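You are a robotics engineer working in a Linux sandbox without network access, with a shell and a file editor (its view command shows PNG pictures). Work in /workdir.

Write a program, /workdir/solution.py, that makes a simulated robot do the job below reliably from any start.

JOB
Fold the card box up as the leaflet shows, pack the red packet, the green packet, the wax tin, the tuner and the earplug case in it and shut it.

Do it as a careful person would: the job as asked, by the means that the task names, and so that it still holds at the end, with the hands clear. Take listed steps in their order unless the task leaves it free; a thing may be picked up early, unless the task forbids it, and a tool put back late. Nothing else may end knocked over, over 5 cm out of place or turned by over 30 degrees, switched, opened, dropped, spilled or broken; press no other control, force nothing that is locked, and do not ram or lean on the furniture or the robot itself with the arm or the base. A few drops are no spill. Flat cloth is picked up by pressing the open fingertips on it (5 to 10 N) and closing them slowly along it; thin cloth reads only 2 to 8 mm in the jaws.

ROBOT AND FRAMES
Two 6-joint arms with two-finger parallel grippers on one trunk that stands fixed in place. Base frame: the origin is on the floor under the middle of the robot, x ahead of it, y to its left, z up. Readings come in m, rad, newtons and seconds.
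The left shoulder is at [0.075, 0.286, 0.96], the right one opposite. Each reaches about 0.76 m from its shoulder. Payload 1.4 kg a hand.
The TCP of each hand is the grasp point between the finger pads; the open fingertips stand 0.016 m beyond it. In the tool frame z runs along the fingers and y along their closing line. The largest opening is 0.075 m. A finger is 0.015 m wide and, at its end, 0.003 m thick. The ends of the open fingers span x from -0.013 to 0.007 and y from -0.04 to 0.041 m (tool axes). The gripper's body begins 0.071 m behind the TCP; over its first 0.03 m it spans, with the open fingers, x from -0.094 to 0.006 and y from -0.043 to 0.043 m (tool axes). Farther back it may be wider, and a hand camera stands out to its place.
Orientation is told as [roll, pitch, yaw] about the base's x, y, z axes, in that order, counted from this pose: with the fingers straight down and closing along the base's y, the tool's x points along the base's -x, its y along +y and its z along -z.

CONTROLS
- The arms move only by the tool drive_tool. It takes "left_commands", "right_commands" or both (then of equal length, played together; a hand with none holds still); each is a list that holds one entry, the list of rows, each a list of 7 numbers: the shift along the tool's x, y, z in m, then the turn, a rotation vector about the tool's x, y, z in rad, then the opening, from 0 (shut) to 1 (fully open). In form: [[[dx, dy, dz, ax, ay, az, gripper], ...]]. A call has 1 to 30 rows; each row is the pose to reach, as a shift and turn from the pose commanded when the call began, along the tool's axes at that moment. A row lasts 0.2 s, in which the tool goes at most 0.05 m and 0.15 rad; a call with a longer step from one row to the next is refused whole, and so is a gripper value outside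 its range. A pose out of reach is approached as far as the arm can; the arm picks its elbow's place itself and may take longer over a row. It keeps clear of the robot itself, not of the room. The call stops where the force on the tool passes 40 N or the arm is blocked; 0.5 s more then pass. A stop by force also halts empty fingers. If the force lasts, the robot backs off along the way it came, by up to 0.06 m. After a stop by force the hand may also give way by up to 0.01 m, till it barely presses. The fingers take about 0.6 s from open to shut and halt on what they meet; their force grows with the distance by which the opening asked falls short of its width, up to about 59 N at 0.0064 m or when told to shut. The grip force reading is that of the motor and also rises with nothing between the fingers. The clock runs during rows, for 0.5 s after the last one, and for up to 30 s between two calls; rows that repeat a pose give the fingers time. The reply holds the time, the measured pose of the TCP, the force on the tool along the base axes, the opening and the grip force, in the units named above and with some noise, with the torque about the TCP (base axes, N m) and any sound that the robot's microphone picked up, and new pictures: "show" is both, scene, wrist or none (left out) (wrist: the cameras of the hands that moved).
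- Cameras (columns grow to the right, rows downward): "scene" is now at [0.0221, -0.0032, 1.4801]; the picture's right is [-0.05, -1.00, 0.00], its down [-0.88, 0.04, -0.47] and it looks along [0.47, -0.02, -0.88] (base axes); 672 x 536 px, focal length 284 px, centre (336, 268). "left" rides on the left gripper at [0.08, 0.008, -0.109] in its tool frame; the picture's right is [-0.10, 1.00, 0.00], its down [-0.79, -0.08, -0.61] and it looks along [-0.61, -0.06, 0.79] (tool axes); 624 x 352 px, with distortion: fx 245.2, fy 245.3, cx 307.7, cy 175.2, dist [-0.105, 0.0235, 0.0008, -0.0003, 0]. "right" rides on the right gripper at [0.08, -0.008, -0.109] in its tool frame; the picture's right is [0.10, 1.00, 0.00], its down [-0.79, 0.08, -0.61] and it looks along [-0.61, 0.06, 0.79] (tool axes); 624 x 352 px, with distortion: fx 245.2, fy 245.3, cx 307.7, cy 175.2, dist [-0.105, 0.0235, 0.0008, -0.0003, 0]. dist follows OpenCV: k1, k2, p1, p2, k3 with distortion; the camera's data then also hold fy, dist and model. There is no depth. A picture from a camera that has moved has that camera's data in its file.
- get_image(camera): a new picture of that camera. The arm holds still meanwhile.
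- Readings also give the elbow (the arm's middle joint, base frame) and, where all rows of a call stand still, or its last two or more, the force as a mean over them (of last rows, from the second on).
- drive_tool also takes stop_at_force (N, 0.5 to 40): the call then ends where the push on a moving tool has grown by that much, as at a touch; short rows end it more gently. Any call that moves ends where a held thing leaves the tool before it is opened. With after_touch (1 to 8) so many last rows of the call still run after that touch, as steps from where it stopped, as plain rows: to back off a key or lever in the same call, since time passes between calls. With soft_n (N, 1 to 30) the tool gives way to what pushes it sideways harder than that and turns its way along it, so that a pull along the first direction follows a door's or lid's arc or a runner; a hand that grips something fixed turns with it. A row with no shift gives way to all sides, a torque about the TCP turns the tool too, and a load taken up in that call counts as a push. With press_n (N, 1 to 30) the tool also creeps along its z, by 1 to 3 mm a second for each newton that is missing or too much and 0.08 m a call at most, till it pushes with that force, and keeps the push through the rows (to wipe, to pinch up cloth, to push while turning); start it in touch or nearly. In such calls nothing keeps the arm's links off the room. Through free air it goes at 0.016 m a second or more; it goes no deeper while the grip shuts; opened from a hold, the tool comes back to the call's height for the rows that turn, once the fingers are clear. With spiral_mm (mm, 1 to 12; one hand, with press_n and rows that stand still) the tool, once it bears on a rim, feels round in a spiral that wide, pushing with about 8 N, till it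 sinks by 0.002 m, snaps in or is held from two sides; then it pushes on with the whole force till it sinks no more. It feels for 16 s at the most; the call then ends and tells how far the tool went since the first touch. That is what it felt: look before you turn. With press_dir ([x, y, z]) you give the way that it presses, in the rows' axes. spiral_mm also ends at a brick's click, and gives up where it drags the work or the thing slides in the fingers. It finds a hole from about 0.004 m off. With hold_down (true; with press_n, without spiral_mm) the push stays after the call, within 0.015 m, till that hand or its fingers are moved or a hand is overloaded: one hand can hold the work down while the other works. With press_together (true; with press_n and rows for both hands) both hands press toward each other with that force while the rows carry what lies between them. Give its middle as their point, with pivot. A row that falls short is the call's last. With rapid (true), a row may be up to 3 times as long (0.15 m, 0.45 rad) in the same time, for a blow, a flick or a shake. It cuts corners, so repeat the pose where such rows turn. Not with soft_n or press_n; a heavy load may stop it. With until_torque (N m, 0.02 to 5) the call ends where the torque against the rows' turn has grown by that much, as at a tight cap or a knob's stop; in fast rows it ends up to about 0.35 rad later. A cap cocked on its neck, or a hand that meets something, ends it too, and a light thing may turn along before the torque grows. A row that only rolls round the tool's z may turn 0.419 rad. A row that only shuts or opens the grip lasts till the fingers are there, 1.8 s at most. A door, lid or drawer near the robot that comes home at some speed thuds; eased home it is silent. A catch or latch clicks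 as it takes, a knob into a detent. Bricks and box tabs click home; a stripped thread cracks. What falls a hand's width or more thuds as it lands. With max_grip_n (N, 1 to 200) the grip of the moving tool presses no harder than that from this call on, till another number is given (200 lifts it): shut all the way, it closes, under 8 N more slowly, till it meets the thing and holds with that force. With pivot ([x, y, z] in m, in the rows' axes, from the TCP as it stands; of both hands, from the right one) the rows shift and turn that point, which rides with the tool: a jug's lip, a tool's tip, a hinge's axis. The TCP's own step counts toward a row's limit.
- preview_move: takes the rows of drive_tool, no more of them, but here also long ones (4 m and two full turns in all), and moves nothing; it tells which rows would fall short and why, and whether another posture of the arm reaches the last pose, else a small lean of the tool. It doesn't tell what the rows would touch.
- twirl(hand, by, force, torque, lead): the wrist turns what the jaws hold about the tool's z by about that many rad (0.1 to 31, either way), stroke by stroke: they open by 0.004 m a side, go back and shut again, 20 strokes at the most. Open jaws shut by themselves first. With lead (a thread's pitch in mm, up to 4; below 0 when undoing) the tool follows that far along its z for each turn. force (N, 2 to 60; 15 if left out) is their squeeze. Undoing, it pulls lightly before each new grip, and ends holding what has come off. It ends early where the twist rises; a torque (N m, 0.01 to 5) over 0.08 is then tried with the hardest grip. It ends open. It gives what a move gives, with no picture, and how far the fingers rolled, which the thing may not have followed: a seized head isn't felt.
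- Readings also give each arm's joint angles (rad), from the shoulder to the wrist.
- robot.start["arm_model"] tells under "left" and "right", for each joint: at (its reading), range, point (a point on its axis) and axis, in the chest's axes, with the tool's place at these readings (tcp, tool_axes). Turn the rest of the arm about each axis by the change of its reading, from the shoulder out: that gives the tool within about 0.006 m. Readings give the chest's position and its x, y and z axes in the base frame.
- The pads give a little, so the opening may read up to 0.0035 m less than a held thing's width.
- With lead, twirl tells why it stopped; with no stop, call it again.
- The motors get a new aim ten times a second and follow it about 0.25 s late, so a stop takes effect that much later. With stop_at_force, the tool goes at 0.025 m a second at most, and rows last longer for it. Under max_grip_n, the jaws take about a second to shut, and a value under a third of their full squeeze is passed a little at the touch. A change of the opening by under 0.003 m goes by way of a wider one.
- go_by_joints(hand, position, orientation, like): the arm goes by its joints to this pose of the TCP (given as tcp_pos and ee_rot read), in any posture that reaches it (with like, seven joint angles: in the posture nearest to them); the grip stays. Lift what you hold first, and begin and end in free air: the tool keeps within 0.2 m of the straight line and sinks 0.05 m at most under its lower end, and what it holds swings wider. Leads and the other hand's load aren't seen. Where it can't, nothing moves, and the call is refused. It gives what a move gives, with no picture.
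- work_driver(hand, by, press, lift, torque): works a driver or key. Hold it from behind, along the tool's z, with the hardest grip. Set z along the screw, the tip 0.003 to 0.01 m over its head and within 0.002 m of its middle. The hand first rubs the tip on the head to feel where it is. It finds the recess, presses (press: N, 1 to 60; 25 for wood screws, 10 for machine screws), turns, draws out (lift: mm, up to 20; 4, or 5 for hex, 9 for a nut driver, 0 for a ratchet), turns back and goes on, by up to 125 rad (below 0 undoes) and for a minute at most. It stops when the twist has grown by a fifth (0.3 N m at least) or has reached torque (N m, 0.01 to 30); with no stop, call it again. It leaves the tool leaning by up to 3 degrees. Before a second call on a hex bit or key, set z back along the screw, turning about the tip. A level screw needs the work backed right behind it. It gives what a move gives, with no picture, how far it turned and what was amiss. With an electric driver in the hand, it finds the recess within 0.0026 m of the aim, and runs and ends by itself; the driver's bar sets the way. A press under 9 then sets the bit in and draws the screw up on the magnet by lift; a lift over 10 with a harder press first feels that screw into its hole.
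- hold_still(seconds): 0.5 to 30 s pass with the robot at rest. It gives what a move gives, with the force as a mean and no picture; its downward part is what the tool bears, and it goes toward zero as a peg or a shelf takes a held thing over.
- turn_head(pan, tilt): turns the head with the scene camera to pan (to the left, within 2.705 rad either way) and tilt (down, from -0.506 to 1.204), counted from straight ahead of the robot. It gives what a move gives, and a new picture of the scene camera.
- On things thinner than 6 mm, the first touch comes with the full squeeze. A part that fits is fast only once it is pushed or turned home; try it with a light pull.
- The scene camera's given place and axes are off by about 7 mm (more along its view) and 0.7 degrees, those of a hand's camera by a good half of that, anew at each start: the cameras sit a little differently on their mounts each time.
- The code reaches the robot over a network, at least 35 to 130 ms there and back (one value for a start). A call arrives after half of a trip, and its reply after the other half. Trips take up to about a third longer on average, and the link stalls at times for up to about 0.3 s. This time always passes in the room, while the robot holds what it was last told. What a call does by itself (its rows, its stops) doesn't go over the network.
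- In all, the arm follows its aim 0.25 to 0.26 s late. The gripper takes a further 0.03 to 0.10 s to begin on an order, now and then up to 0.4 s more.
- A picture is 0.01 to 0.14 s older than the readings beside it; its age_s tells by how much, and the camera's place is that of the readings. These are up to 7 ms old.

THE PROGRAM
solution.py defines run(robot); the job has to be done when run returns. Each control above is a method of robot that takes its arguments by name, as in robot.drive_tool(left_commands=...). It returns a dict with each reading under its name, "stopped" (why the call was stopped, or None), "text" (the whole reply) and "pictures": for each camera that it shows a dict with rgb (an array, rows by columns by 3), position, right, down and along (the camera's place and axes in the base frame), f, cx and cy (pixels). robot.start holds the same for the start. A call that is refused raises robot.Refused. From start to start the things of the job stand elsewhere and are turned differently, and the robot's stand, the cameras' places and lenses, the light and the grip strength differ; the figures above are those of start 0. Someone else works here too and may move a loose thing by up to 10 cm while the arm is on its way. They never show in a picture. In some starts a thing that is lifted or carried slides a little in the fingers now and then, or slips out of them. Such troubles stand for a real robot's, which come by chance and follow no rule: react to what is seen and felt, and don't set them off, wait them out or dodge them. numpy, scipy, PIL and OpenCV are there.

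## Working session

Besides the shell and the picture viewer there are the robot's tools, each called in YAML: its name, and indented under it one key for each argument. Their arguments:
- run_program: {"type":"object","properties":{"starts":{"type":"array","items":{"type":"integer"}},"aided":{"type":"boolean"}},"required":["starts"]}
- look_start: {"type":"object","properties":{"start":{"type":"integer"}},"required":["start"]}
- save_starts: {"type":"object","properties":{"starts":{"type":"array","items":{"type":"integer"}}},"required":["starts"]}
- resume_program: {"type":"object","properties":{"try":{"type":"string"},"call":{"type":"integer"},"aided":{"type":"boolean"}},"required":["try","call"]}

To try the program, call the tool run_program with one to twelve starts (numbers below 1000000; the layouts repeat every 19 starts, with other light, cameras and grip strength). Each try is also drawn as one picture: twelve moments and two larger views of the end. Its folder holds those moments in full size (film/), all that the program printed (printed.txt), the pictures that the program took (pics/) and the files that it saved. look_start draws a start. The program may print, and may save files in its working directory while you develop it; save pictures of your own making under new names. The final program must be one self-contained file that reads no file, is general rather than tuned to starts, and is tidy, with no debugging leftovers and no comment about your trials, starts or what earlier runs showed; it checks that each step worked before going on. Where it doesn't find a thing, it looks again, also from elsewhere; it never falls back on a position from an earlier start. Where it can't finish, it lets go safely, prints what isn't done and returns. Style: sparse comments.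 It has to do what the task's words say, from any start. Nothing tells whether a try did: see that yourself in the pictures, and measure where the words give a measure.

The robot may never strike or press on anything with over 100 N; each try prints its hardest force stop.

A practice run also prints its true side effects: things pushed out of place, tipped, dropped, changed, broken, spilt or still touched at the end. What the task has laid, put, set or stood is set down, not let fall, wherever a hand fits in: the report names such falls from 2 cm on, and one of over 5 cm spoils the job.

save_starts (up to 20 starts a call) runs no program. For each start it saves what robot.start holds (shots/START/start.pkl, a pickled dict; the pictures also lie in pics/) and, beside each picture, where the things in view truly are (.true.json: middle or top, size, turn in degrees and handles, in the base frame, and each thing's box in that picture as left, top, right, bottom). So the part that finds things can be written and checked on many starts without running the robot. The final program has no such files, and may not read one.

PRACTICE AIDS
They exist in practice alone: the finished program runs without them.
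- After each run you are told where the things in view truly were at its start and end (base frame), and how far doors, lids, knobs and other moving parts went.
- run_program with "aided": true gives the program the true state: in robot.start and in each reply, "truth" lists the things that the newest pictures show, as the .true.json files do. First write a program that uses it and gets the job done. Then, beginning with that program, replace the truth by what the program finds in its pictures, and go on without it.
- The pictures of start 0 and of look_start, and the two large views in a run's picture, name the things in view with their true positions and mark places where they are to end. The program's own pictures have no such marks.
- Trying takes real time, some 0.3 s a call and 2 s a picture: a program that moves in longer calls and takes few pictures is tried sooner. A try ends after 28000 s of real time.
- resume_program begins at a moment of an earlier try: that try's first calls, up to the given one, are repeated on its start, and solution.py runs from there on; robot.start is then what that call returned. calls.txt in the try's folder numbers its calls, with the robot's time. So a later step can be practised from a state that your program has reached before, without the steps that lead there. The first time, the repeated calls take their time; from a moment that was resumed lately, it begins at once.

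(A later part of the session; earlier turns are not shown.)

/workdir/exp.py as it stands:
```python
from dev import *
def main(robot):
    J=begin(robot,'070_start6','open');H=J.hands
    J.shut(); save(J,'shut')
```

```bash
cd /workdir && cat src/p1_arm.py src/p2_motion.py
```

```text
"""Fold a card mailer box from its flat blank, pack five things in it and shut it."""
import itertools
import re

import cv2
import numpy as np
from scipy.ndimage import gaussian_filter1d
from scipy.optimize import least_squares
from scipy.spatial.transform import Rotation

TABLE = 0.72
FINGERTIP = 0.016
OPENING = 0.075
UP = np.array([0.0, 0.0, 1.0])
DOWN = np.diag([-1.0, 1.0, -1.0])
LIMITS = np.array([[-2.583, 3.019], [-1.535, 2.059], [0.035, 3.054],
                   [-1.535, 1.535], [0.035, 3.106], [-2.059, 2.059]])
STIFFNESS = np.array([80.0, 80.0, 85.0, 12.0, 11.0, 11.0])


class Trouble(Exception):
    """A step did not work."""


def vec(*v):
    return np.array(v, float)


def unit(v):
    return v / np.linalg.norm(v, axis=-1, keepdims=True)


def rotv(v):
    return cv2.Rodrigues(np.asarray(v, float))[0]


def rotvec(R):
    return Rotation.from_matrix(R).as_rotvec()


def rx(deg):
    return rotv([np.radians(deg), 0, 0])


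def ry(deg):
    return rotv([0, np.radians(deg), 0])


def rz(deg):
    return rotv([0, 0, np.radians(deg)])


def wrap(deg, period=360):
    return (deg + period / 2) % period - period / 2


def cross(a, b):
    return vec(a[1] * b[2] - a[2] * b[1], a[2] * b[0] - a[0] * b[2], a[0] * b[1] - a[1] * b[0])


class Arm:
    """Kinematics of one arm, and the difference between where it reads and where it is."""

    # joint offsets, base shift, base tilt, sag of the joints, camera shift, camera turn
    PRIOR = np.r_[[0] * 11, 0.01, 0.015, 0.05, 0.1, 0.1, [0] * 6]
    SPREAD = np.r_[[0.04] * 6, [0.02] * 3, [0.005] * 2, 0.008, 0.01, 0.03, 0.04, 0.1, [0.005] * 3, [0.007] * 3]

    def __init__(self, name):
        self.name = name
        self.side = 1.0 if name == 'left' else -1.0
        self.base = vec(0.06, 0.3 * self.side, 0.96)
        self.error = self.PRIOR.copy()

    def bearing(self, p):
        return np.degrees(np.arctan2(p[1] - self.base[1], p[0] - self.base[0]))

    def joints(self, p, R):
        """Joint angles for a read pose, and their margin to the limits."""
        wrist = p - R @ [0.044, 0, 0.1663] - self.base
        az = np.arctan2(wrist[1], wrist[0])
        out, z = vec(np.cos(az), np.sin(az), 0), R[:, 2]
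        lean = np.arcsin(max(-1, min(1, z[1] * out[0] - z[0] * out[1])))
        pitch = np.arctan2(z @ out, z[2]) % (2 * np.pi)
        u, v = wrist @ out - 0.02 - 0.074 * np.sin(pitch), wrist[2] - 0.074 * np.cos(pitch)
        c = (u * u + v * v - 0.264 ** 2 - 0.2523 ** 2) / (2 * 0.264 * 0.2523)
        bend = np.arccos(max(-1, min(1, c)))
        lift = np.arctan2(u, v) - np.arctan2(0.2523 * np.sin(bend), 0.264 + 0.2523 * np.cos(bend))
        x = np.cos(pitch) * out - np.sin(pitch) * UP
        roll = np.arctan2(cross(x, R[:, 0]) @ z, x @ R[:, 0])
        q = vec(-self.side * az, lift, bend + 0.2402, pitch - lift - bend - 0.2402,
                np.pi / 2 + self.side * lean, -self.side * roll)
        return q, min((q - LIMITS[:, 0]).min(), (LIMITS[:, 1] - q).min(), (0.99 - c) * 2)

    def chain(self, q):
        """Tool pose and the places of shoulder, elbow and both wrist joints."""
        out = vec(np.cos(q[0]), -self.side * np.sin(q[0]), 0)

        def way(a):
            return np.sin(a) * out + np.cos(a) * UP
        shoulder = self.base + 0.02 * out
        elbow = shoulder + 0.264 * way(q[1])
        fore = elbow + 0.2523 * way(q[1] + q[2] - 0.2402)
        pitch, lean = q[1] + q[2] + q[3], self.side * (q[4] - np.pi / 2)
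        wrist = fore + 0.074 * way(pitch)
        z = np.cos(lean) * way(pitch) + np.sin(lean) * cross(UP, out)
        x = rotv(-self.side * q[5] * z) @ way(pitch + np.pi / 2)
        R = np.array([x, cross(z, x), z]).T
        return wrist + R @ [0.044, 0, 0.1663], R, (shoulder, elbow, fore, wrist)

    def levers(self, q):
        """Lever of the hand's weight about each joint but the first."""
        _, R, (shoulder, elbow, fore, wrist) = self.chain(q)
        across = cross(UP, unit(shoulder - self.base))
        weight = wrist + R @ [0.015, 0, 0.06]
        axes = (across, across, across, self.side * cross(unit(wrist - fore), across), -self.side * R[:, 2])
        return np.array([-cross(a, weight - at)[2] for a, at in zip(axes, (shoulder, elbow, fore, wrist, wrist))])

    def placed(self, q, levers, error):
        p, R, _ = self.chain(q + error[:6] + np.r_[0, error[11:16] * levers])
        tilt = rotv([error[9], error[10], 0])
        return self.base + tilt @ (p - self.base) + error[6:9], tilt @ R

    def real(self, p, R):
        q = self.joints(p, R)[0]
        return self.placed(q, self.levers(q), self.error)

    def read(self, p, R):
        tilt = rotv([self.error[9], self.error[10], 0]).T
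        q = self.joints(self.base + tilt @ (p - self.error[6:9] - self.base), tilt @ R)[0] - self.error[:6]
        return self.chain(q - np.r_[0, self.error[11:16] * self.levers(q)])[:2]

    def margin(self, p, R):
        return min(self.joints(p - self.error[6:9], R)[1] + 0.02, self.joints(*self.read(p, R))[1])

    def pushing(self, pose, force, at, torque=np.zeros(3)):
        """The pose to command so that the soft arm stays at this one while it pushes with a force at a point."""
        q = self.joints(*pose[:2])[0]
        (p, R, _), give = self.chain(q), np.zeros(6)
        for j, step in enumerate(np.eye(6) * 1e-5):
            moved, turned, _ = self.chain(q + step)
            spin = rotvec(turned @ R.T)
            give[j] = (force @ (moved - p + cross(spin, at - p)) + torque @ spin) / 1e-5 / STIFFNESS[j]
        return (*self.chain(q + give)[:2], pose[2])

    def spheres(self, p, R, gap):
        """Rows of x, y, z and radius that cover the hand (but for its fingertips) and the forearm."""
        y = gap / 2
        hand = [(x, s * w, z, r) for s in (1, -1) for x, w, z, r in (
            (-0.002, y + 0.007, -0.035, 0.008), (-0.045, y + 0.007, -0.035, 0.008),
            (-0.008, y + 0.014, -0.06, 0.015), (-0.08, y + 0.01, -0.065, 0.015),
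            (-0.01, 0.027, -0.086, 0.018), (-0.044, 0.027, -0.086, 0.018), (-0.078, 0.027, -0.086, 0.018))]
        hand += [(-0.044, 0, z, 0.03) for z in (-0.11, -0.14, -0.175)]
        hand = np.array(hand + [(0.088, 0.008 * self.side, -0.12, 0.024), (0.04, 0, -0.135, 0.01)])
        hand[:, :3] = hand[:, :3] @ R.T + p
        shoulder, elbow, fore, wrist = self.chain(self.joints(p, R)[0])[2]
        motor = wrist + 0.07 * cross(unit(wrist - fore), cross(UP, unit(shoulder - self.base)))
        links = [[*(fore + (elbow - fore) * t), 0.038] for t in np.arange(0, 1, 0.15)]
        return np.vstack([hand, [*motor, 0.038], [*wrist, 0.038], links])

    def room(self, p, R, gap=OPENING):
        """Clearance of the arm from the table and from the robot's stand."""
        x, _, z, r = self.spheres(p, R, gap).T
        stand = np.hypot(np.maximum(x - 0.168, 0), np.maximum(z - 0.865, 0)) - r
        return min(stand.min(), (z - r - TABLE).min())


class Hands:
    """Moves the hands to real poses; a pose is (TCP, tool axes, opening in m)."""

    def __init__(self, robot):
        self.robot = robot
        self.reply, self.carrying = robot.start, False
        self.arms = {h: Arm(h) for h in ('left', 'right')}
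        self.sent = {h: self.reading(h) for h in self.arms}
        self.opening = {h: min(OPENING, self.gap(h)) for h in self.arms}

    def reading(self, h):
        return vec(*self.reply[h + '_tcp_pos']), Rotation.from_euler('xyz', self.reply[h + '_ee_rot']).as_matrix() @ DOWN

    def pose(self, h):
        return self.arms[h].real(*self.reading(h))

    def aim(self, h):
        return (*self.arms[h].real(*self.sent[h]), self.opening[h])

    def gap(self, h):
        return self.reply[h + '_finger_gap']

    def squeeze(self, h):
        return self.reply[h + '_gripper_force']

    def rows(self, paths, speed, turn):
        rows = {h: [] for h in paths}
        last = {h: self.aim(h) for h in paths}
        for i in range(max(map(len, paths.values()))):
            goal = {h: path[min(i, len(path) - 1)] for h, path in paths.items()}
            spin = {h: rotvec(last[h][1].T @ goal[h][1]) for h in paths}
            time = max(max(np.linalg.norm(goal[h][0] - last[h][0]) / speed, np.linalg.norm(spin[h]) / turn) for h in paths)
            count = max(1, int(np.ceil(time / 0.2)))
            for h in paths:
                (p, R, gap), (q, _, to) = last[h], goal[h]
                rows[h] += [(p + (q - p) * t, R @ rotv(spin[h] * t), gap + (to - gap) * t)
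                            for t in np.arange(1, count + 1) / count]
            last = goal
        return rows

    def move(self, paths, speed=0.2, turn=0.65, wait=0, **options):
        """Drive the hands through their lists of poses; tells why they stopped early, if they did."""
        rows = {h: part + part[-1:] * wait for h, part in self.rows(paths, speed, turn).items()}
        for h in rows:
            if min(self.arms[h].margin(p, R) for p, R, _ in rows[h]) < -0.01:
                note('unreachable', *[(i, len(rows[h]), p * 1e3, np.degrees(self.arms[h].joints(p, R)[0])) for i, (p, R, _) in enumerate(rows[h]) if self.arms[h].margin(p, R) < -0.01][:1])
                raise Trouble(f'the {h} hand cannot reach')
        for i in range(0, len(rows[h]), 30):
            stopped = self.drive({h: [(*self.arms[h].read(p, R), gap) for p, R, gap in part[i:i + 30]]
                                  for h, part in rows.items()}, options)
            if stopped and 'left the tool' in stopped and not self.carrying:
                row = re.search(r'in row (\d+)', self.reply['text'])
                done = min(i + (int(row[1]) if row else 30), len(rows[h]) - 1)
                return self.move({h: part[done:] for h, part in rows.items()}, 0.2, 0.65, **options)
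            if stopped:
                return stopped
        return None

    def drive(self, rows, options):
        commands = {}
        for h, part in rows.items():
            p0, R0 = self.sent[h]
            commands[h + '_commands'] = [[np.r_[R0.T @ (p - p0), rotvec(R0.T @ R), np.clip(gap / OPENING, 0, 1)].tolist()
                                          for p, R, gap in part]]
        try:
            self.reply = self.robot.drive_tool(**commands, **options)
        except self.robot.Refused as refusal:
            raise Trouble(f'a move was refused: {refusal}')
        for h, part in rows.items():
            self.sent[h], self.opening[h] = part[-1][:2], part[-1][2]
        short = 'out of reach' in self.reply['text']
        if self.reply['stopped'] or short:
            self.sent.update({h: self.reading(h) for h in (rows if short else self.arms)})
        if short:
            raise Trouble('a move fell short')
        return self.reply['stopped']

    def go(self, h, *poses, **options):
        return self.move({h: poses}, **options)

    def travel(self, h, pose, over=0.08):
        """Go to a pose through free air, turning as the joints allow and keeping the TCP over a height."""
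        arm, ends = self.arms[h], []
        for p, R, gap in (self.aim(h), pose):
            rise = max(0, TABLE + over - p[2])
            while rise > 0 and arm.margin(p + rise * UP, R) < 0.02:
                rise -= 0.01
            ends.append((p + max(0, rise) * UP, R, gap))
        a, b = (arm.joints(*arm.read(p, R))[0] for p, R, _ in ends)
        path = []
        for t in np.linspace(0, 1, int(np.abs(b - a).max() / 0.25) + 2)[1:-1]:
            p, R = arm.real(*arm.chain(a + (b - a) * t)[:2])
            dip = max(0, min(end[0][2] for end in ends) - p[2])
            path.append((p + dip * UP if arm.margin(p + dip * UP, R) > 0 else p, R, pose[2]))
        self.go(h, ends[0], *path, ends[1], pose)

    def settle(self, h, pose, within=0.001):
        """Go to a pose and take out what the joints' friction leaves; returns the pose commanded."""
        p, R, gap = pose
        self.go(h, pose, speed=0.1)
        for _ in range(4):
            at, axes = self.pose(h)
            if np.linalg.norm(pose[0] - at) < within:
                break
            p, R = p + 0.7 * (pose[0] - at), rotv(0.7 * rotvec(pose[1] @ axes.T)) @ R
            self.go(h, (p, R, gap))
        return p, R, gap

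    def follow(self, h, poses, lead=np.zeros(6)):
        """Work through poses against a load, leading the soft joints by what they trail; returns that lead."""
        arm = self.arms[h]
        for p, R, gap in poses:
            q = arm.joints(p, R)[0]
            if self.go(h, (*arm.chain(q + lead)[:2], gap), speed=0.08):
                raise Trouble('the card resists too hard')
            lead = lead + 0.9 * (q - arm.joints(*self.pose(h))[0])
        return lead

    def rest(self, h):
        return vec(0.3, 0.47 * self.arms[h].side, 0.93), rz(20 * self.arms[h].side) @ DOWN, OPENING

    def park(self, h):
        self.travel(h, self.rest(h), 0.14)

    def picture(self, name):
        self.reply = {**self.reply, **self.robot.get_image(camera=name)}
        return View(self.reply['pictures'][name])
```

```bash
cd /workdir && cat src/p3_box.py src/p5_moves.py
```

```text
def mirrored(half):
    return half + [(-x, y) for x, y in half[::-1]]


def panel_table():
    """Each panel of the blank: parent, a point on its crease, the way it lies from there, outline (mm)."""
    table = {
        'floor': (None, (0, 0), (0, 1), mirrored([(91.5, -71.5), (91.5, 71.5)])),
        'front': ('floor', (0, -71.5), (0, -1), mirrored([(89.5, -116.5), (89.5, -71.5)])),
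        'top': ('front', (0, -116.5), (0, -1), mirrored([(89, -123.5), (89, -116.5)])),
        'inner': ('top', (0, -123.5), (0, -1), mirrored(
            [(33, -166), (36, -169), (65, -169), (68, -166), (86.5, -166), (89, -123.5)])),
        'back': ('floor', (0, 71.5), (0, 1), mirrored([(89.5, 71.5), (89.5, 116.5)])),
        'lid': ('back', (0, 116.5), (0, 1), mirrored([(86.5, 116.5), (86.5, 249.5)])),
        'flap': ('lid', (0, 249.5), (0, 1), mirrored([(83, 249.5), (69, 287)]))}
    for s, side in ((1, 'right'), (-1, 'left')):
        for name, parent, (x, y), (u, v), outline in (
                ('side', 'floor', (91.5, 0), (1, 0), [(91.5, -68.5), (136.5, -68.5), (136.5, 68.5), (91.5, 68.5)]),
                ('front ear', side + ' side', (115, -68.5), (0, -1),
                 [(94.5, -126.5), (125.5, -126.5), (135, -107), (135, -68.5), (94.5, -68.5)]),
                ('back ear', side + ' side', (115, 68.5), (0, 1),
                 [(94.5, 68.5), (135, 68.5), (135, 101), (123.5, 120.7), (94.5, 120.7)]),
                ('wing', 'lid', (86.5, 190), (1, 0),
                 [(86.5, 121), (100, 129), (110, 140), (118, 152), (124.5, 167), (124.5, 229), (86.5, 242.7)])):
            table[f'{side} {name}'] = (parent, (s * x, y), (s * u, v), [(s * a, b) for a, b in outline[::s]])
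    return {name: (parent, vec(*at, 0) / 1000, vec(*way, 0), np.array(outline) / 1000)
            for name, (parent, at, way, outline) in table.items()}


PANELS = panel_table()
CARD = 0.003


def edge_points(name, step=0.005):
    """Points on a panel's free edges and on its crease: place, outward way, whether on the crease."""
    parent, at, way, outline = PANELS[name]
    rows = []
    for a, b in zip(outline, np.roll(outline, -1, 0)):
        length, along = np.linalg.norm(b - a), unit(b - a)
        out = vec(along[1], -along[0], 0)
        if any(p == name and w @ out > 0.999 for p, _, w, _ in PANELS.values()):
            continue
        crease = parent is not None and way @ out < -0.999
        rows += [[*(a + along * s), 0, *out, crease] for s in np.arange(0.003, length - 0.002, step)]
    return np.array(rows).reshape(-1, 7)


EDGES = {name: edge_points(name) for name in PANELS}


class Box:
    """Where the floor lies (x, y in m; yaw in degrees) and how far each crease is folded (degrees)."""

    def __init__(self, x, y, yaw, **folds):
        self.state = {'x': x, 'y': y, 'yaw': yaw, **dict.fromkeys(PANELS, 0.0), **folds}

    def __getitem__(self, key):
        return self.state[key]

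    def changed(self, changes):
        return Box(**{**self.state, **changes})

    def frame(self, name='floor'):
        """Shift and turn that take a panel from the flat blank to where it is."""
        parent, at, way, _ = PANELS[name]
        if parent is None:
            return vec(self['x'], self['y'], TABLE + CARD / 2), rz(self['yaw'])
        p, R = self.frame(parent)
        fold = rotv(cross(way, UP) * np.radians(self[name]))
        return p + R @ (at - fold @ at), R @ fold

    def at(self, x, y, z):
        """A point given in mm from the floor's middle, z from the table."""
        return vec(self['x'], self['y'], TABLE) + rz(self['yaw']) @ vec(x, y, z) / 1000

    def edges(self, eye):
        """Edge points that can be seen from a place: point, outward way, way along, crease flag, panel."""
        frames = {name: self.frame(name) for name in PANELS}
        parts = []
        for i, (name, (p, R)) in enumerate(frames.items()):
            e = EDGES[name]
            face = R[:, 2] * np.sign((eye - p) @ R[:, 2]) * CARD / 2
            out = e[:, 3:6] @ R.T
            parts.append(np.c_[e[:, :3] @ R.T + p + face, out, np.cross(R[:, 2], out), e[:, 6], np.full(len(e), i)])
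        e = np.vstack(parts)
        e = e[self.depth(eye, e[:, :3]) > 1 - 0.004 / np.linalg.norm(e[:, :3] - eye, axis=1)]
        return e[:, :3], e[:, 3:6], e[:, 6:9], e[:, 9] > 0, e[:, 10].astype(int)

    def depth(self, eye, points):
        """How far along the rays from the eye to these points the card is met first."""
        nearest = np.full(len(points), np.inf)
        for name, (_, _, _, outline) in PANELS.items():
            p, R = self.frame(name)
            start, rays = (eye - p) @ R, (points - eye) @ R
            t = -start[2] / (rays[:, 2] + 1e-12)
            a = outline[None] - (start[:2] + t[:, None] * rays[:, :2])[:, None]
            b = np.roll(a, -1, 1)
            crossed = ((a[..., 1] > 0) != (b[..., 1] > 0)) & (
                (a[..., 0] * b[..., 1] - a[..., 1] * b[..., 0] > 0) == (b[..., 1] > 0))
            hit = (crossed.sum(1) % 2 == 1) & (t > 0)
            nearest[hit] = np.minimum(nearest[hit], t[hit])
        return nearest


def tool_axes(fingers, closing):
    return np.c_[cross(closing, fingers), closing, fingers]


def tip_pose(tips, fingers, closing, gap):
    return tips - FINGERTIP * fingers, tool_axes(fingers, closing), gap


def raised(pose, by):
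    return pose[0] + by * UP, pose[1], pose[2]


def backed(pose, by):
    return pose[0] - by * pose[1][:, 2], pose[1], pose[2]


def opened(pose, gap):
    return pose[0], pose[1], gap


def swing(start, end, step=12):
    return np.linspace(start, end, int(abs(end - start) / step) + 2)


class Crease:
    """Poses of a hand at one spot of a crease whose parent panel lies on the table."""

    def __init__(self, arm, box, name, spot, length):
        p, R = box.frame()
        self.arm, self.length = arm, length
        self.place, self.way = p + R @ vec(*spot, 0) / 1000, R @ PANELS[name][2]
        self.flip = np.sign(cross(UP, self.way) @ (arm.base - self.place))
        self.slant = max(range(0, 31, 5), key=lambda slant: min(
            0.15, *(arm.margin(*self.hand(self.place + r * self.ray(a), a, 0, slant)[:2]) for a, r in ((36, 0.06), (150, 0.02)))))

    def ray(self, angle):
        return np.cos(np.radians(angle)) * self.way + np.sin(np.radians(angle)) * UP

    def hand(self, tips, angle, gap, slant=None):
        slant = np.radians(self.slant if slant is None else slant)
        back = np.cos(slant) * self.ray(angle) + np.sin(slant) * self.flip * cross(UP, self.way)
        return tip_pose(tips, -back, self.flip * self.ray(angle - 90), gap)

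    def pinch(self, angle, press, spare=0.0):
        """One fingertip presses just inside the crease, the other is at the flap's edge."""
        sink = 0.00015 * press * UP
        inner = self.place - (0.002 + min(spare, 0.005)) * self.way + CARD / 2 * UP - sink
        outer = self.place + (self.length + spare) * self.ray(angle) + CARD / 2 * self.ray(angle - 90) - 0.67 * sink
        tilt = np.degrees(np.arcsin(unit(outer - inner)[2]))
        return self.arm.pushing(self.hand((inner + outer) / 2, 90 + tilt, np.linalg.norm(outer - inner), 0), -press * UP, inner)

    def grip(self, angle, radius, gap=0.0):
        """The pads on both faces of the flap."""
        return self.hand(self.place + radius * self.ray(angle), angle, gap)


def carried(pose, box, places):
    """The poses of a hand that slides the box through places given as x, y and yaw."""
    p, R, gap = pose
    path, last = [], vec(box['x'], box['y'], box['yaw'])
    for place in places:
        for x, y, yaw in np.linspace(last, place, len(swing(last[2], place[2])))[1:]:
            turn = rz(yaw - box['yaw'])
            path.append((vec(x, y, TABLE) + turn @ (p - box.at(0, 0, 0)), turn @ R, gap))
        last = place
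    return path


def station(arm, spot, bearing, radius, yaw):
    """The box's place that has a spot of it at a bearing and radius from an arm, turned by yaw from that bearing."""
    centre = arm.base + rz(bearing) @ vec(radius, 0, 0) - rz(bearing + yaw) @ vec(*spot, 0) / 1000
    return vec(centre[0], centre[1], bearing + yaw)


def on_inner_wall(crease, front, top, inner, reach, off=0.0):
    total = front + top + inner
    return (crease.place + 0.045 * crease.ray(front) + 0.007 * crease.ray(front + top)
            + reach * crease.ray(total) + off * crease.ray(total - 90))


def sprung(angle):
    """Where a crease comes to rest after it was bent this far."""
    return max(0, 0.58 * angle - 8)
```

```bash
cd /workdir && cat src/p6_job.py
```

```text
SETTING = 25


class Job:
    def __init__(self, robot):
        self.robot, self.hands = robot, Hands(robot)
        self.box = None

    @property
    def left(self):
        return self.hands.arms['left']

    @property
    def right(self):
        return self.hands.arms['right']

    def expect(self, changes):
        self.box = self.box.changed(changes)

    def crease(self, name, spot, length):
        return Crease(self.left, self.box, name, spot, length)

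    def lift_flap(self, crease, to=55, spare=0.005):
        hands, above = self.hands, crease.pinch(0, 0, 0.005)
        hands.travel('left', raised(crease.pinch(0, 0, spare), 0.008), 0.1)
        hands.settle('left', raised(above, 0.005))
        hands.go('left', crease.pinch(0, 4, 0.005), crease.pinch(0, 4), crease.pinch(0, 4), crease.pinch(0, 21), speed=0.04)
        hands.go('left', opened(crease.pinch(0, 21), 0.02), max_grip_n=12, wait=3)
        for angle in swing(10, to):
            hands.go('left', opened(crease.pinch(angle, min(21, 29 - angle / 4)), 0.02), turn=0.3)
            if hands.gap('left') < crease.length - 0.01:
                break
        note('lift', angle, hands.gap('left') * 1e3, hands.robot.news())
        hands.go('left', crease.pinch(angle - 5, 0, 0.007), raised(crease.pinch(angle / 2, 0, 0.007), 0.07))

    def take_flap(self, crease, rest):
        """Get the pads on both faces of a raised flap; returns its angle and the fingertips' radius."""
        hands, angle = self.hands, max(rest, 36)
        edge = crease.place + crease.length * crease.ray(rest)
        overlap = min(crease.length - 0.014, 0.028, (edge[2] - TABLE - 0.008) / np.sin(np.radians(angle)))
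        mouth = edge + crease.ray(angle + 90) * (0.008 if rest < 36 else 0)
        hands.travel('left', crease.hand(mouth + 0.02 * crease.ray(angle) + 0.03 * UP, max(angle, 50), 0.026))
        hands.go('left', crease.hand(mouth + 0.015 * crease.ray(angle), angle, 0.026),
                 crease.hand(mouth - overlap * crease.ray(angle), angle, 0.026), speed=0.08)
        hands.go('left', crease.grip(angle, crease.length - overlap), speed=0.02, max_grip_n=200, wait=3)
        note('took', crease.slant, overlap * 1e3, hands.gap('left') * 1e3, hands.robot.news())
        return angle, crease.length - overlap

    def let_go(self, h, gap=0.025):
        pose = opened(self.hands.aim(h), gap)
        self.hands.go(h, pose, pose, pose, backed(pose, 0.04))

    def fold_flap(self, name, spot, length, to=140, slant=None):
        """Raise a flap and bend it so far over that it springs back to about upright."""
        for _ in range(8):
            crease = self.crease(name, spot, length)
            crease.slant = crease.slant if slant is None else slant
            if length * np.sin(np.radians(self.box[name])) < 0.0135:
                self.lift_flap(crease)
                self.look({name: self.box[name] + 18})
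                continue
            start, radius = self.take_flap(crease, self.box[name])
            deep = length - radius > 0.018
            angles = swing(start, to if deep else 85)
            self.hands.go('left', *[crease.grip(a, radius) for a in angles], wait=2)
            if deep:
                self.robot.hold_still(seconds=SETTING)
            note('bent', self.robot.news())
            self.hands.go('left', *[crease.grip(a, radius) for a in swing(angles[-1], sprung(angles[-1]) + (10 if deep else 2))])
            self.let_go('left')
            self.look({name: sprung(angles[-1])})
            if deep:
                return
        raise Trouble(f'the {name} does not stand up')

    def slide_box(self, *places):
        """Take the box by a standing side and slide it."""
        box, grips = self.box, []
        for y, (name, s), flip in itertools.product((0, 25, 50), (('left side', -1), ('right side', 1)), (1, -1)):
            if box[name] > 55:
                crease = self.crease(name, (91.5 * s, y), 0.045)
                crease.flip = flip
                grips.append(crease.hand(crease.place + 0.02 * crease.ray(box[name]), box[name], 0, 0))
        grip = max(grips, key=lambda g: min(0.15, *(self.left.margin(p, R) for p, R, _ in [g] + carried(g, box, places))))
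        self.hands.travel('left', opened(backed(grip, 0.04), 0.03), 0.1)
        self.hands.go('left', opened(grip, 0.03), grip, max_grip_n=200, wait=3)
        self.hands.go('left', *carried(grip, box, places), speed=0.12, turn=0.5)
        self.let_go('left')
        self.look(dict(zip(('x', 'y', 'yaw'), places[-1])))

    def swing_ear(self, side, end, to=96):
        """One fingertip pins the flat wall while the other swings the ear in."""
        box, hands = self.box, self.hands
        pin = box.at(36 * side, 110 * end, 3)

        def compass(x, y, press):
            foot = pin - 0.0001 * press * UP
            span = box.at(x * side, y * end, 3) - pin
            span += 0.14 * np.linalg.norm(span) * UP
            closing = unit(span)
            pose = tip_pose(foot + span / 2, unit(closing * closing[2] - UP), -side * end * closing, np.linalg.norm(span))
            return self.left.pushing(pose, -press * UP, foot)
        arc = [(91.5 - 38 * np.sin(a), 68.5 + 38 * np.cos(a)) for a in np.radians(swing(0, to))]
        hands.travel('left', raised(compass(110, 105, 0), 0.01), 0.1)
        hands.go('left', compass(110, 105, 16), *[compass(*at, 16) for at in arc], speed=0.05, turn=0.5, wait=2)
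        self.robot.hold_still(seconds=SETTING)
        note('swung', hands.robot.news())
        hands.go('left', *[compass(*at, 16) for at in arc[:2:-1]], compass(*arc[3], 0), raised(compass(*arc[3], 0), 0.07), speed=0.1)
        self.look({f"{'right' if side > 0 else 'left'} {'back' if end > 0 else 'front'} ear": 55})

    def hold_floor(self, y, press=18):
        """The left fingertips pin the floor, leaning away toward the lid."""
        crease = self.crease('back', (-15, y), 0)
        pose = crease.hand(crease.place + 0.003 * UP, 48, 0, 0)
        self.hands.travel('left', raised(pose, 0.02), 0.1)
        self.hands.go('left', pose, self.left.pushing(pose, -press * UP, crease.place), speed=0.08)
        return pose

    def hold_side(self, side, press):
        """The left hand grips a side, sets it upright and holds the box down by it."""
        crease = self.crease('right side' if side > 0 else 'left side', (91.5 * side, 58), 0.045)
        start, upright = (crease.hand(crease.place + 0.024 * crease.ray(a), a, 0, 25 * side * crease.flip) for a in (80, 92))
        self.hands.travel('left', opened(backed(start, 0.04), 0.03), 0.1)
        self.hands.go('left', opened(start, 0.03), start, max_grip_n=200, wait=3)
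        self.hands.go('left', self.left.pushing(upright, -press * UP - crease.way, upright[0]), speed=0.08)
        return upright

    def roll_front(self):
        """One fingertip pushes the front wall up, then the other rolls the inner wall over and down."""
        hands, box = self.hands, self.box
        crease = Crease(self.right, box, 'front', (45, -71.5), 0.045)
        crease.flip = 1

        def raising(front, push):
            tip = crease.place + 0.038 * crease.ray(front) + 0.002 * crease.ray(front - 90)
            return self.right.pushing(crease.hand(tip + 0.035 * crease.ray(130), 40, 0.07, -5), push * crease.ray(front + 95), tip)

        def rolling(front, top, inner, reach, angle):
            tip, across, out = on_inner_wall(crease, front, top, inner, reach, 0.0015), crease.ray(angle - 90), crease.ray(front - 90)
            gap = (CARD / 2 - (tip - crease.place) @ out) / (across @ out)
            return crease.hand(tip + gap / 2 * across, angle, gap, -18)
        held = self.hold_floor(35)
        hands.travel('right', backed(raising(12, 0), 0.06), 0.1)
        hands.go('right', raising(12, 0), max_grip_n=30)
        hands.go('right', *[raising(*k) for k in ((25, 2.5), (40, 5), (55, 6), (70, 7), (85, 8), (91, 9))], speed=0.06)
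        inward = -crease.way

        def lean(pose, push, press):
            hands.go('right', self.right.pushing(pose, push * inward - press * UP, pose[0]), speed=0.06)
        lean(rolling(90, 0, 80, 0.03, 50), 8, 2)
        lean(rolling(90, 0, 88, 0.03, 55), 7, 14)
        hands.go('left', held)
        hands.go('left', self.hold_side(-1, 0))
        self.let_go('left')
        held = self.hold_side(1, 8)
        for k in ((90, 0, 116, 0.03, 76), (90, 5, 125, 0.03, 84), (90, 15, 130, 0.032, 90), (90, 45, 120, 0.034, 90)):
            lean(rolling(*k), 3, 4)
        return crease, held

    def lid_push(self, back, lid, push, radius=0.115):
        """The left fingertips on the outside of the lid."""
        crease, total = self.crease('back', (-10, 71.5), 0), back + lid
        tip = crease.place + 0.045 * crease.ray(back) + radius * crease.ray(total) + 0.003 * crease.ray(total - 90)
        return self.left.pushing(crease.hand(tip, np.clip(total - 100, 40, 70), 0, 10), push * crease.ray(total + 90), tip)

    def raise_back(self):
        """Lift the lid by its flap, then push it on until the back wall stands."""
        hands, flap = self.hands, self.box['flap']
        floor = Crease(self.right, self.box, 'front', (10, 0), 0)
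        pin = floor.hand(floor.place + 0.003 * UP, 47, 0, 0)
        crease = self.crease('back', (-20, 71.5), 0)

        def grip(back, gap=0.0):
            return crease.hand(crease.place + 0.178 * crease.ray(back) + 0.016 * crease.ray(back + flap), back + flap, gap, 0)
        hands.travel('left', backed(grip(0, 0.03), 0.04), 0.1)
        hands.travel('right', backed(pin, 0.08), 0.1)
        hands.go('right', pin, self.right.pushing(pin, -9 * UP, floor.place), speed=0.08)
        hands.go('left', grip(0, 0.03), grip(0), max_grip_n=200, wait=3)
        hands.go('left', *map(grip, swing(0, 64)), wait=2)
        note('up', self.robot.news())
        self.robot.hold_still(seconds=SETTING)
        hands.go('left', *map(grip, swing(64, 34)))
        self.let_go('left')
        self.look({'back': 35})
        start = self.box['back'] + self.box['lid']
        hands.go('left', self.lid_push(start + 5, 0, 0, 0.19), self.lid_push(start - 8, 0, 0, 0.16), self.lid_push(start - 8, 0, 0))
        hands.go('left', *[self.lid_push(a, 0, 1.2) for a in swing(start, 92)], self.lid_push(92, 10, 1.5), wait=2)
        note('up', self.robot.news())
        self.robot.hold_still(seconds=SETTING)
        hands.go('left', *[self.lid_push(a, 0, 0) for a in swing(92, 48)], speed=0.1)
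        hands.go('right', pin, backed(pin, 0.09))
        self.look({'back': 55})

    def shut(self):
        """The left hand folds the lid down and backs the box while the right pushes the flap in."""
        hands, start, rest = self.hands, self.box['back'] + self.box['lid'], self.box['flap']
        hinge = self.crease('back', (-10, 71.5), 0)
        wall = Crease(self.right, self.box, 'front', (-10, -71.5), 0)

        def on_lid(back, lid, radius, push, backing=0):
            total, angle = back + lid, np.interp(lid, (45, 65, 90), (40, 57, 79))
            tip = hinge.place + 0.045 * hinge.ray(back) + radius * hinge.ray(total) + CARD / 2 * hinge.ray(total - 90)
            gap = np.interp(total, (85, 125), (0, 0.07))
            return self.left.pushing(hinge.hand(tip + gap / 2 * hinge.ray(angle - 90), angle, gap, 10),
                                     push * hinge.ray(total + 90) - backing * hinge.way, tip)

        def on_flap(lid, flap, push):
            total = 90 + lid + flap
            tip = hinge.place + 0.045 * UP + 0.133 * hinge.ray(90 + lid) + 0.023 * hinge.ray(total) + 0.003 * hinge.ray(total - 90)
            return self.right.pushing(wall.hand(tip, 42, 0, 0), push * hinge.ray(total + 90), tip)
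        stop = wall.hand(wall.place + 0.034 * UP + 0.004 * wall.way, 42, 0, 0)
        hands.travel('right', backed(stop, 0.03), 0.1)
        hands.go('right', stop)
        VERBOSE[0] = True
        hands.go('left', *[on_lid(a, 0, 0.115, 1) for a in swing(start, 90)], speed=0.1)
        hands.move({'left': [on_lid(90, a, 0.115, 2) for a in swing(0, 55)] + [on_lid(90, 63, 0.062, 3)],
                    'right': [self.right.pushing(stop, -1.5 * wall.way, stop[0])]}, speed=0.08)
        hands.go('right', backed(stop, 0.04), raised(backed(stop, 0.04), 0.05), on_flap(63, rest - 35, 0))
        hands.go('right', on_flap(63, rest - 5, 0))
        for a in (85, 100, 118):
            push = (a - rest) / 9
            hands.move({'left': [on_lid(90, 63, 0.062, 3, 0.7 * push)], 'right': [on_flap(63, a, push)]}, speed=0.06)
        for a in (70, 79):
            hands.move({'left': [on_lid(90, a, 0.062, 6, 0.7 * push)], 'right': [on_flap(a, 118, push)]}, speed=0.04)
        hands.move({'left': [on_lid(90, 80, 0.062, 5)], 'right': [on_flap(79, 100, 0), backed(on_flap(77, 90, 0), 0.06)]}, speed=0.08)
        hands.go('left', on_lid(90, 90, 0.062, 10), speed=0.05, wait=3)
        self.robot.hold_still(seconds=SETTING)
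        hands.go('left', on_lid(90, 90, 0.062, 0), backed(opened(on_lid(90, 90, 0.062, 0), OPENING), 0.08), speed=0.06)
        for _ in range(4):
            self.robot.hold_still(seconds=30)
            note([(k, self.robot.true[k]) for k in ('back', 'lid', 'flap')])
```

```bash
cd /workdir && cat src/p4_vision.py && cat old/exp_curl.py old/exp_roll.py && cat dry.py solution.py
```

```text
class View:
    """A picture with its camera."""

    def __init__(self, picture):
        self.eye = vec(*picture['position'])
        self.axes = Rotation.from_matrix(np.c_[picture['right'], picture['down'], picture['along']]).as_matrix()
        self.focal = vec(picture['f'], picture.get('fy', picture['f']))
        self.centre = vec(picture['cx'], picture['cy'])
        self.lens = picture.get('dist', np.zeros(5))
        self.rgb = cv2.GaussianBlur(picture['rgb'].astype(np.float32), (0, 0), 0.6)
        self.light = self.rgb.sum(2)
        self.brown = (self.rgb[..., 0] - self.rgb[..., 2]) / (self.light + 30)
        self.hidden = np.zeros_like(self.light)

    def project(self, points, nudge=np.zeros(6)):
        local = (points - self.eye - nudge[:3]) @ (rotv(nudge[3:]) @ self.axes)
        depth = np.maximum(local[..., 2], 0.01)
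        x, y = local[..., 0] / depth, local[..., 1] / depth
        k1, k2, p1, p2 = self.lens[:4]
        r2 = x * x + y * y
        gain = 1 + k1 * r2 + k2 * r2 * r2
        return self.centre + self.focal * np.stack([x * gain + 2 * p1 * x * y + p2 * (r2 + 2 * x * x),
                                                    y * gain + p1 * (r2 + 2 * y * y) + 2 * p2 * x * y], -1)

    def shift(self, nudge):
        self.eye, self.axes = self.eye + nudge[:3], rotv(nudge[3:]) @ self.axes

    def sees(self, pixels):
        inside = (pixels > 3).all(-1) & (pixels < vec(*self.light.shape[::-1]) - 4).all(-1)
        return inside & (sample(self.hidden, pixels) < 0.01)

    def plan(self, image, low, high, step, z):
        """The picture laid on a level plane; rows run along x and columns along y."""
        x, y = np.meshgrid(np.arange(low[0], high[0], step), np.arange(low[1], high[1], step), indexing='ij')
        return sample(image, self.project(np.stack([x, y, np.full_like(x, z)], -1)))


def sample(image, pixels):
    grid = np.clip(pixels, -9, 9999).astype(np.float32).reshape(len(pixels), -1, 2)
    found = cv2.remap(image, grid[..., 0], grid[..., 1], cv2.INTER_LINEAR, borderMode=cv2.BORDER_REPLICATE)
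    return found.reshape(pixels.shape[:-1] + image.shape[2:])


def find_blank(view):
    """Match the outline of the flat blank on the whole table; returns the box and a score up to 1."""
    step, low, half = 0.005, vec(-0.1, -0.5), 64
    brown = view.plan(view.brown, low, (1.0, 0.8), step, TABLE)
    table, card = np.percentile(brown[80:150, 70:190], (20, 88))
    mask = np.clip((brown - table) / (card - table), 0, 1).astype(np.float32)
    best = (0, None)
    for yaw in range(-180, 180, 3):
        shape = np.zeros((2 * half + 1, 2 * half + 1), np.float32)
        for _, _, _, outline in PANELS.values():
            corners = (outline @ rz(yaw)[:2, :2].T / step + half)[:, ::-1]
            cv2.fillPoly(shape, [np.int32(np.round(corners * 16))], 1, shift=4)
        ring = cv2.dilate(shape, np.ones((7, 7))) - shape
        _, score, _, (j, i) = cv2.minMaxLoc(cv2.matchTemplate(mask, shape / shape.sum() - ring / ring.sum(), cv2.TM_CCORR))
        if score > best[0]:
            best = score, Box(*(low + (vec(i, j) + half) * step), yaw)
    return best[::-1]


def match_edges(view, box, reach):
    """Seek the box's outline and creases in the picture, within reach pixels of where they should be."""
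    points, out, along, crease, _ = box.edges(view.eye)
    pixels = view.project(points)
    normal = unit((view.project(points + 0.001 * along) - pixels)[:, ::-1] * [1, -1] + 1e-9)
    normal *= np.sign(((view.project(points + 0.001 * out) - pixels) * normal).sum(1))[:, None]
    lines = pixels[:, None] + normal[:, None] * np.arange(-reach - 2, reach + 2.1, 0.25)[None, :, None]
    fall = -gaussian_filter1d(sample(view.brown, lines), 4, order=1, mode='nearest') / 0.004
    dip = gaussian_filter1d(np.log(sample(view.light, lines) + 1), 8, order=2, mode='nearest', truncate=8) / 0.00025
    score = np.where(crease[:, None], dip, fall)[:, 8:-8]
    best, each = score.argmax(1), np.arange(len(score))
    found = lines[each, best + 8]
    open_edge = np.isinf(box.depth(view.eye, points + 0.008 * out))
    good = (score[each, best] > 1) & (best > 0) & (best < score.shape[1] - 1) & view.sees(found) & view.sees(pixels)
    good &= np.where(crease, reach <= 10, open_edge | (reach <= 4))
    return points[good], found[good], normal[good]


def align_camera(view, box, shift, turn, reaches):
    """Correct the camera by the flat blank; returns the covariance of its pose, or None."""
    for reach in reaches:
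        points, found, normal = match_edges(view, box, reach)
        if len(points) < 60:
            return None
        fit = least_squares(lambda n: np.r_[((view.project(points, n) - found) * normal).sum(1), n[:3] / shift, n[3:] / turn],
                            np.zeros(6), loss='cauchy', f_scale=reach / 6, x_scale=0.02)
        view.shift(fit.x)
    if np.median(np.abs(fit.fun)) > 0.5 or len(points) < 150:
        return None
    return np.linalg.inv(fit.jac.T @ fit.jac)


def swing_camera(view, box):
    """Turn a badly known camera roughly onto the blank."""
    points, out, _, crease, _ = box.edges(view.eye)
    keep = ~crease & np.isinf(box.depth(view.eye, points + 0.008 * out))
    inner, outer = (points - 0.01 * out)[keep], (points + 0.01 * out)[keep]

    def contrast(nudge):
        a, b = view.project(inner, nudge), view.project(outer, nudge)
        return ((sample(view.brown, a) - sample(view.brown, b)) * (view.sees(a) & view.sees(b))).sum()
    turns = np.radians(np.arange(-12, 12.1, 1.5))
    view.shift(max((np.r_[0, 0, 0, view.axes @ [a, b, 0]] for a in turns for b in turns), key=contrast))


def gripper_mask(views):
    """The pixels that stay dark in all of a hand's pictures."""
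    light = np.median([v.light / np.median(v.light[:150]) for v in views], 0)
    finger = np.percentile(light[170:, 200:420], 25)
    mask = cv2.resize(light, None, fx=4, fy=4) < (finger + np.median(light[60:110, 220:400])) / 2
    _, parts = cv2.connectedComponents(mask.astype(np.uint8))
    return parts == np.bincount(parts[-200:, 900:1600][mask[-200:, 900:1600]], minlength=1).argmax()


def fingertip_pixel(mask, near):
    u, v = np.int32(near * 4)
    rows, columns = np.nonzero(mask[v - 120:v + 120, u - 140:u + 140])
    if not len(rows):
        return near
    top = rows <= rows.min() + 6
    return (vec(u - 140 + columns[top].mean(), v - 120 + rows.min()) - 1.5) / 4


def survey_poses(arm, box, count):
    """Varied poses from which the hand's camera sees much of the blank."""
    rng, found = np.random.default_rng(0), []
    for _ in range(1500):
        target = box.at(rng.uniform(-70, 70), rng.uniform(-110, 130), 0)
        R = rz(arm.bearing(target)) @ ry(rng.uniform(-40, 25)) @ rx(rng.uniform(-45, 45)) @ rz(rng.uniform(-100, 100)) @ DOWN
        look, camera = R @ [-0.61, 0, 0.79], R @ [0.08, 0, -0.109]
        p = target + look * (rng.uniform(0.08, 0.13) + camera[2]) / min(look[2], -0.1) - camera
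        if look[2] < -0.55 and arm.joints(p, R)[1] > 0.25 and arm.room(p, R) > 0.045:
            found.append((p, R, OPENING))
            if len(found) == 80:
                break
    if len(found) < count:
        raise Trouble(f'the {arm.name} hand cannot look at the blank')
    joints = np.array([arm.joints(p, R)[0] for p, R, _ in found]) * [1.5, 1.5, 1, 1, 1, 0.6]
    chosen = [0]
    while len(chosen) < count:
        chosen.append(np.linalg.norm(joints[:, None] - joints[chosen], axis=2).min(1).argmax())
    return [found[i] for i in sorted(chosen, key=lambda i: joints[i, 5])]


def calibrate(hands, h, box, count):
    """Find an arm's errors from its camera's pictures of the flat blank."""
    arm, shots = hands.arms[h], []
    for pose in survey_poses(arm, box, count):
        try:
            hands.go(h, pose, wait=2)
        except Trouble:
            continue
        shots.append((hands.picture(h), *hands.reading(h)))
    mask = gripper_mask([view for view, _, _ in shots])
    arm.hidden = cv2.dilate(mask[2::4, 2::4].astype(np.float32), np.ones((9, 9)))
    view, p, R = shots[0]
    place, axes = R.T @ (view.eye - p), R.T @ view.axes
    tips = np.array([[0.0, s * 0.0387, FINGERTIP] for s in (1, -1)])
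    tip_pixels = np.array([fingertip_pixel(mask, near) for near in view.project(tips @ R.T + p)])
    sightings = []
    for view, p, R in shots:
        view.hidden = arm.hidden
        swing_camera(view, box)
        spread = align_camera(view, box, 0.02, 0.1, (24, 16, 10, 6, 4, 4))
        if spread is not None:
            q = arm.joints(p, R)[0]
            weight = np.linalg.inv(np.linalg.cholesky(spread + np.diag([0.0005] * 3 + [0.0015] * 3) ** 2))
            sightings.append((q, arm.levers(q), view.eye, view.axes, weight))
    if len(sightings) < 4:
        raise Trouble(f'the {h} camera does not see the blank')
    view.eye, view.axes = place, axes

    def misfit(error):
        parts = [(error - arm.PRIOR) / arm.SPREAD, (view.project(tips, error[16:]) - tip_pixels).ravel() / TIPSIG]
        for q, levers, eye, seen, weight in sightings:
            p, R = arm.placed(q, levers, error)
            parts.append(weight @ np.r_[p + R @ (place + error[16:19]) - eye, rotvec(R @ rotv(error[19:]) @ axes @ seen.T)])
        return np.concatenate(parts)
    fit = least_squares(misfit, least_squares(misfit, arm.PRIOR, x_scale=0.01).x, x_scale=0.01, loss='soft_l1', ftol=1e-4)
    note('cal', h, len(sightings), fit.fun[26:].std(), 'tips', fit.fun[22:26] * TIPSIG, 'off', np.degrees(fit.x[:6]), 'base', fit.x[6:9] * 1e3, 'tilt', np.degrees(fit.x[9:11]), 'sag', fit.x[11:16] * 100, 'cam', fit.x[16:19] * 1e3)
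    if fit.fun[26:].std() > 2.5:
        raise Trouble(f'the pictures of the {h} camera disagree')
    arm.error = fit.x
TIPSIG = 20
from dev import *
def curl(J):
    H=J.hands;A=J.right
    C=Crease(A,J.box,'top',(50,-116.5),.0495);C.flip=1
    def P(a,push,r=.03):
        tip=C.place+r*C.ray(a)+.002*C.ray(a-90)
        return A.pushing(C.hand(tip+.01*C.ray(130),40,.02,-5),push*C.ray(a+95),tip)
    held=J.hold_floor(-104,20)
    H.travel('right',backed(P(8,0,.055),.05),.1)
    H.go('right',P(8,0,.055),max_grip_n=30)
    VERBOSE[0]=True
    H.go('right',P(12,1,.04),*[P(*k) for k in ((25,3),(40,6),(55,7),(70,7),(85,7),(100,7),(115,7),(130,7))],speed=.05,wait=2)
    J.robot.hold_still(seconds=10);note(J.robot.news())
    H.go('right',P(100,2),P(70,0),backed(P(60,0),.04));H.go('left',held,backed(held,.06))
    VERBOSE[0]=False
    J.look({'top':70})
def main(robot):
    J=begin(robot,'062_start6','lifted');H=J.hands
    curl(J); H.park('right'); save(J,'curled')
    J.lift_flap(J.crease('front',(-18,-71.5),.047)); J.look({'front':22})
    J.slide_box((.36,.16,-20)); save(J,'R')
from dev import *
def roll(self):
    hands, box = self.hands, self.box
    crease = Crease(self.right, box, 'front', (30, -71.5), 0.045)
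    crease.flip = 1
    def raising(front, push):
        tip = crease.place + 0.038 * crease.ray(front) + 0.002 * crease.ray(front - 90)
        return self.right.pushing(crease.hand(tip + 0.035 * crease.ray(130), 40, 0.07, -5), push * crease.ray(front + 95), tip)
    def rolling(front, top, inner, reach, angle):
        tip, across, out = on_inner_wall(crease, front, top, inner, reach, 0.0015), crease.ray(angle - 90), crease.ray(front - 90)
        gap = (CARD / 2 - (tip - crease.place) @ out) / (across @ out)
        return crease.hand(tip + gap / 2 * across, angle, gap, -18)
    held = self.hold_floor(35)
    hands.travel('right', backed(raising(12, 0), 0.06), 0.1)
    hands.go('right', raising(12, 0), max_grip_n=200)
    VERBOSE[0]=True
    hands.go('right', *[raising(*k) for k in ((25, 2.5), (40, 5), (55, 6), (70, 7), (85, 8), (91, 9))], speed=0.06)
    inward = -crease.way
    def lean(pose, push, press,**k):
        hands.go('right', self.right.pushing(pose, push * inward - press * UP, pose[0]), speed=0.06,**k)
    lean(rolling(90, 65, 12, 0.03, 50), 7, 2)
    lean(rolling(90, 80, 15, 0.03, 58), 6, 6)
    VERBOSE[0]=False
    hands.go('left', held)
    hands.go('left', self.hold_side(-1, 0)); note('ls',self.robot.news())
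    self.let_go('left'); note('ls',self.robot.news())
    held = self.hold_side(1, 8); note('rs',self.robot.news())
    VERBOSE[0]=True
    for k in ((90, 90, 30, 0.03, 76), (90, 90, 60, 0.032, 88)):
        lean(rolling(*k), 2, 4)
    P=lambda z,g,sl=-18,a=88:crease.hand(crease.place+z*UP-(g/2-.0015)*crease.way,a,g,sl)
    lean(P(.006,.034),2,4,wait=3)
    lean(P(.006,.034),2,0)
    lean(opened(P(.006,.012),0),1,0,wait=5)
    for sl in (-8,-22,-8,-18): lean(opened(P(.007,.01,sl),0),1,0)
    lean(opened(P(.007,.01),0),1,0,max_grip_n=10,wait=5)
    hands.move({'right':[opened(P(.007,.01),0)],'left':[held]})
    self.let_go('left'); self.let_go('right',.04)
def main(robot):
    J=begin(robot,'064_start6','R');H=J.hands
    roll(J); save(J,'rolled')
import dev,traceback
dev.MODE[0]='dry'; dev.Hands.picture=lambda s,n:None; dev.keep=lambda *a,**k:None
import exp
dev.note=exp.note=lambda *a:a[0]=='unreachable' and print(*a)
r=dev.Fake()
try: exp.main(dev.Spy(r)); print('dry ok',r.rows*.2,'s')
except Exception as e: print('DRY ERR',[f'{f.name}:{f.lineno}' for f in traceback.extract_tb(e.__traceback__)][1:],repr(e))
import sys, pickle, traceback
sys.path.insert(0,'/workdir')
import dev, exp
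def run(robot):
    spy=dev.Spy(robot)
    try: exp.main(spy)
    except Exception as e: dev.note('ERR',[f'{f.name}:{f.lineno}' for f in traceback.extract_tb(e.__traceback__)][1:],repr(e))
    finally: pickle.dump(spy.hist,open('hist.pkl','wb')); pickle.dump(dev.STATES,open('states.pkl','wb'))
```

resume_program:
  try: "070_start6"
  call: 333
  aided: true

```text
start 6: the program ran to its end; ended at 1183 s after 19 calls; force stops 0; side effects: kit box lid is still touched; picture: runs/074_start6/film.png
truly, at the start (base frame, m): card box middle [0.347, 0.179, 0.721], turned -74.0 degrees; red packet middle [0.553, -0.138, 0.734], turned -120.0 degrees; card box inside top [0.349, 0.179, 0.723], turned -74.0 degrees; green packet middle [0.509, -0.216, 0.734], turned -120.0 degrees; wax tin middle [0.494, -0.102, 0.734], turned -120.0 degrees; tuner middle [0.449, -0.18, 0.734], turned -120.0 degrees; earplug case middle [0.412, -0.108, 0.734], turned -120.0 degrees; card box right side middle [0.379, 0.069, 0.721], turned to 0.0 degrees (shut 90.0, open 0.0); card box back wall middle [0.438, 0.205, 0.721], turned to -0.0 degrees (shut 90.0, open 0.0); card box right back ear middle [0.469, 0.095, 0.721], turned to 0.0 degrees (shut 90.0, open 0.0); card box front wall middle [0.257, 0.152, 0.721], turned to -0.0 degrees (shut 90.0, open 0.0); card box right front ear middle [0.286, 0.042, 0.721], turned to -0.0 degrees (shut 90.0, open 0.0); card box wall top middle [0.232, 0.145, 0.721], turned to -0.0 degrees (shut 90.0, open 0.0); card box left side middle [0.316, 0.288, 0.721], turned to 0.0 degrees (shut 90.0, open 0.0); card box inner wall middle [0.207, 0.138, 0.721], turned to 0.0 degrees (shut 90.0, open 0.0); card box lid middle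 [0.523, 0.229, 0.721], turned to 0.0 degrees (shut 90.0, open 0.0)
truly, at the end (base frame, m): card box middle [0.329, 0.138, 0.721], turned -5.0 degrees; red packet middle [0.553, -0.138, 0.734], turned -120.0 degrees; card box inside top [0.329, 0.14, 0.723], turned -5.0 degrees; wax tin middle [0.494, -0.102, 0.734], turned -120.0 degrees; tuner middle [0.449, -0.18, 0.734], turned -120.0 degrees; earplug case middle [0.412, -0.108, 0.734], turned -120.0 degrees; card box lid middle [0.332, 0.168, 0.809], turned to 60.9 degrees (shut 90.0, open 0.0); card box lid flap middle [0.326, 0.1, 0.855], turned to 34.3 degrees (shut 90.0, open 0.0); card box left lid wing middle [0.244, 0.162, 0.798], turned to 89.9 degrees (shut 90.0, open 0.0); card box wall top middle [0.323, 0.07, 0.767], turned to 82.6 degrees (shut 90.0, open 0.0); card box front wall middle [0.323, 0.066, 0.744], turned to 89.4 degrees (shut 90.0, open 0.0); card box inner wall middle [0.324, 0.073, 0.745], turned to 96.4 degrees (shut 90.0, open 0.0); card box back wall middle [0.336, 0.214, 0.744], turned to 78.2 degrees (shut 90.0, open 0.0); card box left back ear middle [0.269, 0.212, 0.744], turned to 88.5 degrees (shut 90.0, open 0.0); card box right front ear middle [0.386, 0.064, 0.744], turned to 89.6 degrees (shut 90.0, open 0.0); card box right lid wing middle [0.418, 0.147, 0.798], turned to 87.5 degrees (shut 90.0, open 0.0)
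truly, parts that move: card box right side turns from 90 (shut) to 0 (open) degrees: 0 at the start, 0 to 91.7 on the way, 89.5 at the end; card box back wall turns from 90 (shut) to 0 (open) degrees: -0 at the start, -0 to 90.6 on the way, 78.2 at the end; card box right back ear turns from 90 (shut) to 0 (open) degrees: 0 at the start, 0 to 92.3 on the way, 89.3 at the end; card box front wall turns from 90 (shut) to 0 (open) degrees: -0 at the start, -0 to 90.3 on the way, 89.4 at the end; card box right front ear turns from 90 (shut) to 0 (open) degrees: -0 at the start, -0 to 89.6 on the way, 89.6 at the end; card box wall top turns from 90 (shut) to 0 (open) degrees: -0 at the start, -0 to 82.6 on the way, 82.6 at the end; card box left side turns from 90 (shut) to 0 (open) degrees: 0 at the start, 0 to 88.8 on the way, 88.8 at the end; card box inner wall turns from 90 (shut) to 0 (open) degrees: 0 at the start, 0 to 97.3 on the way, 96.4 at the end
```

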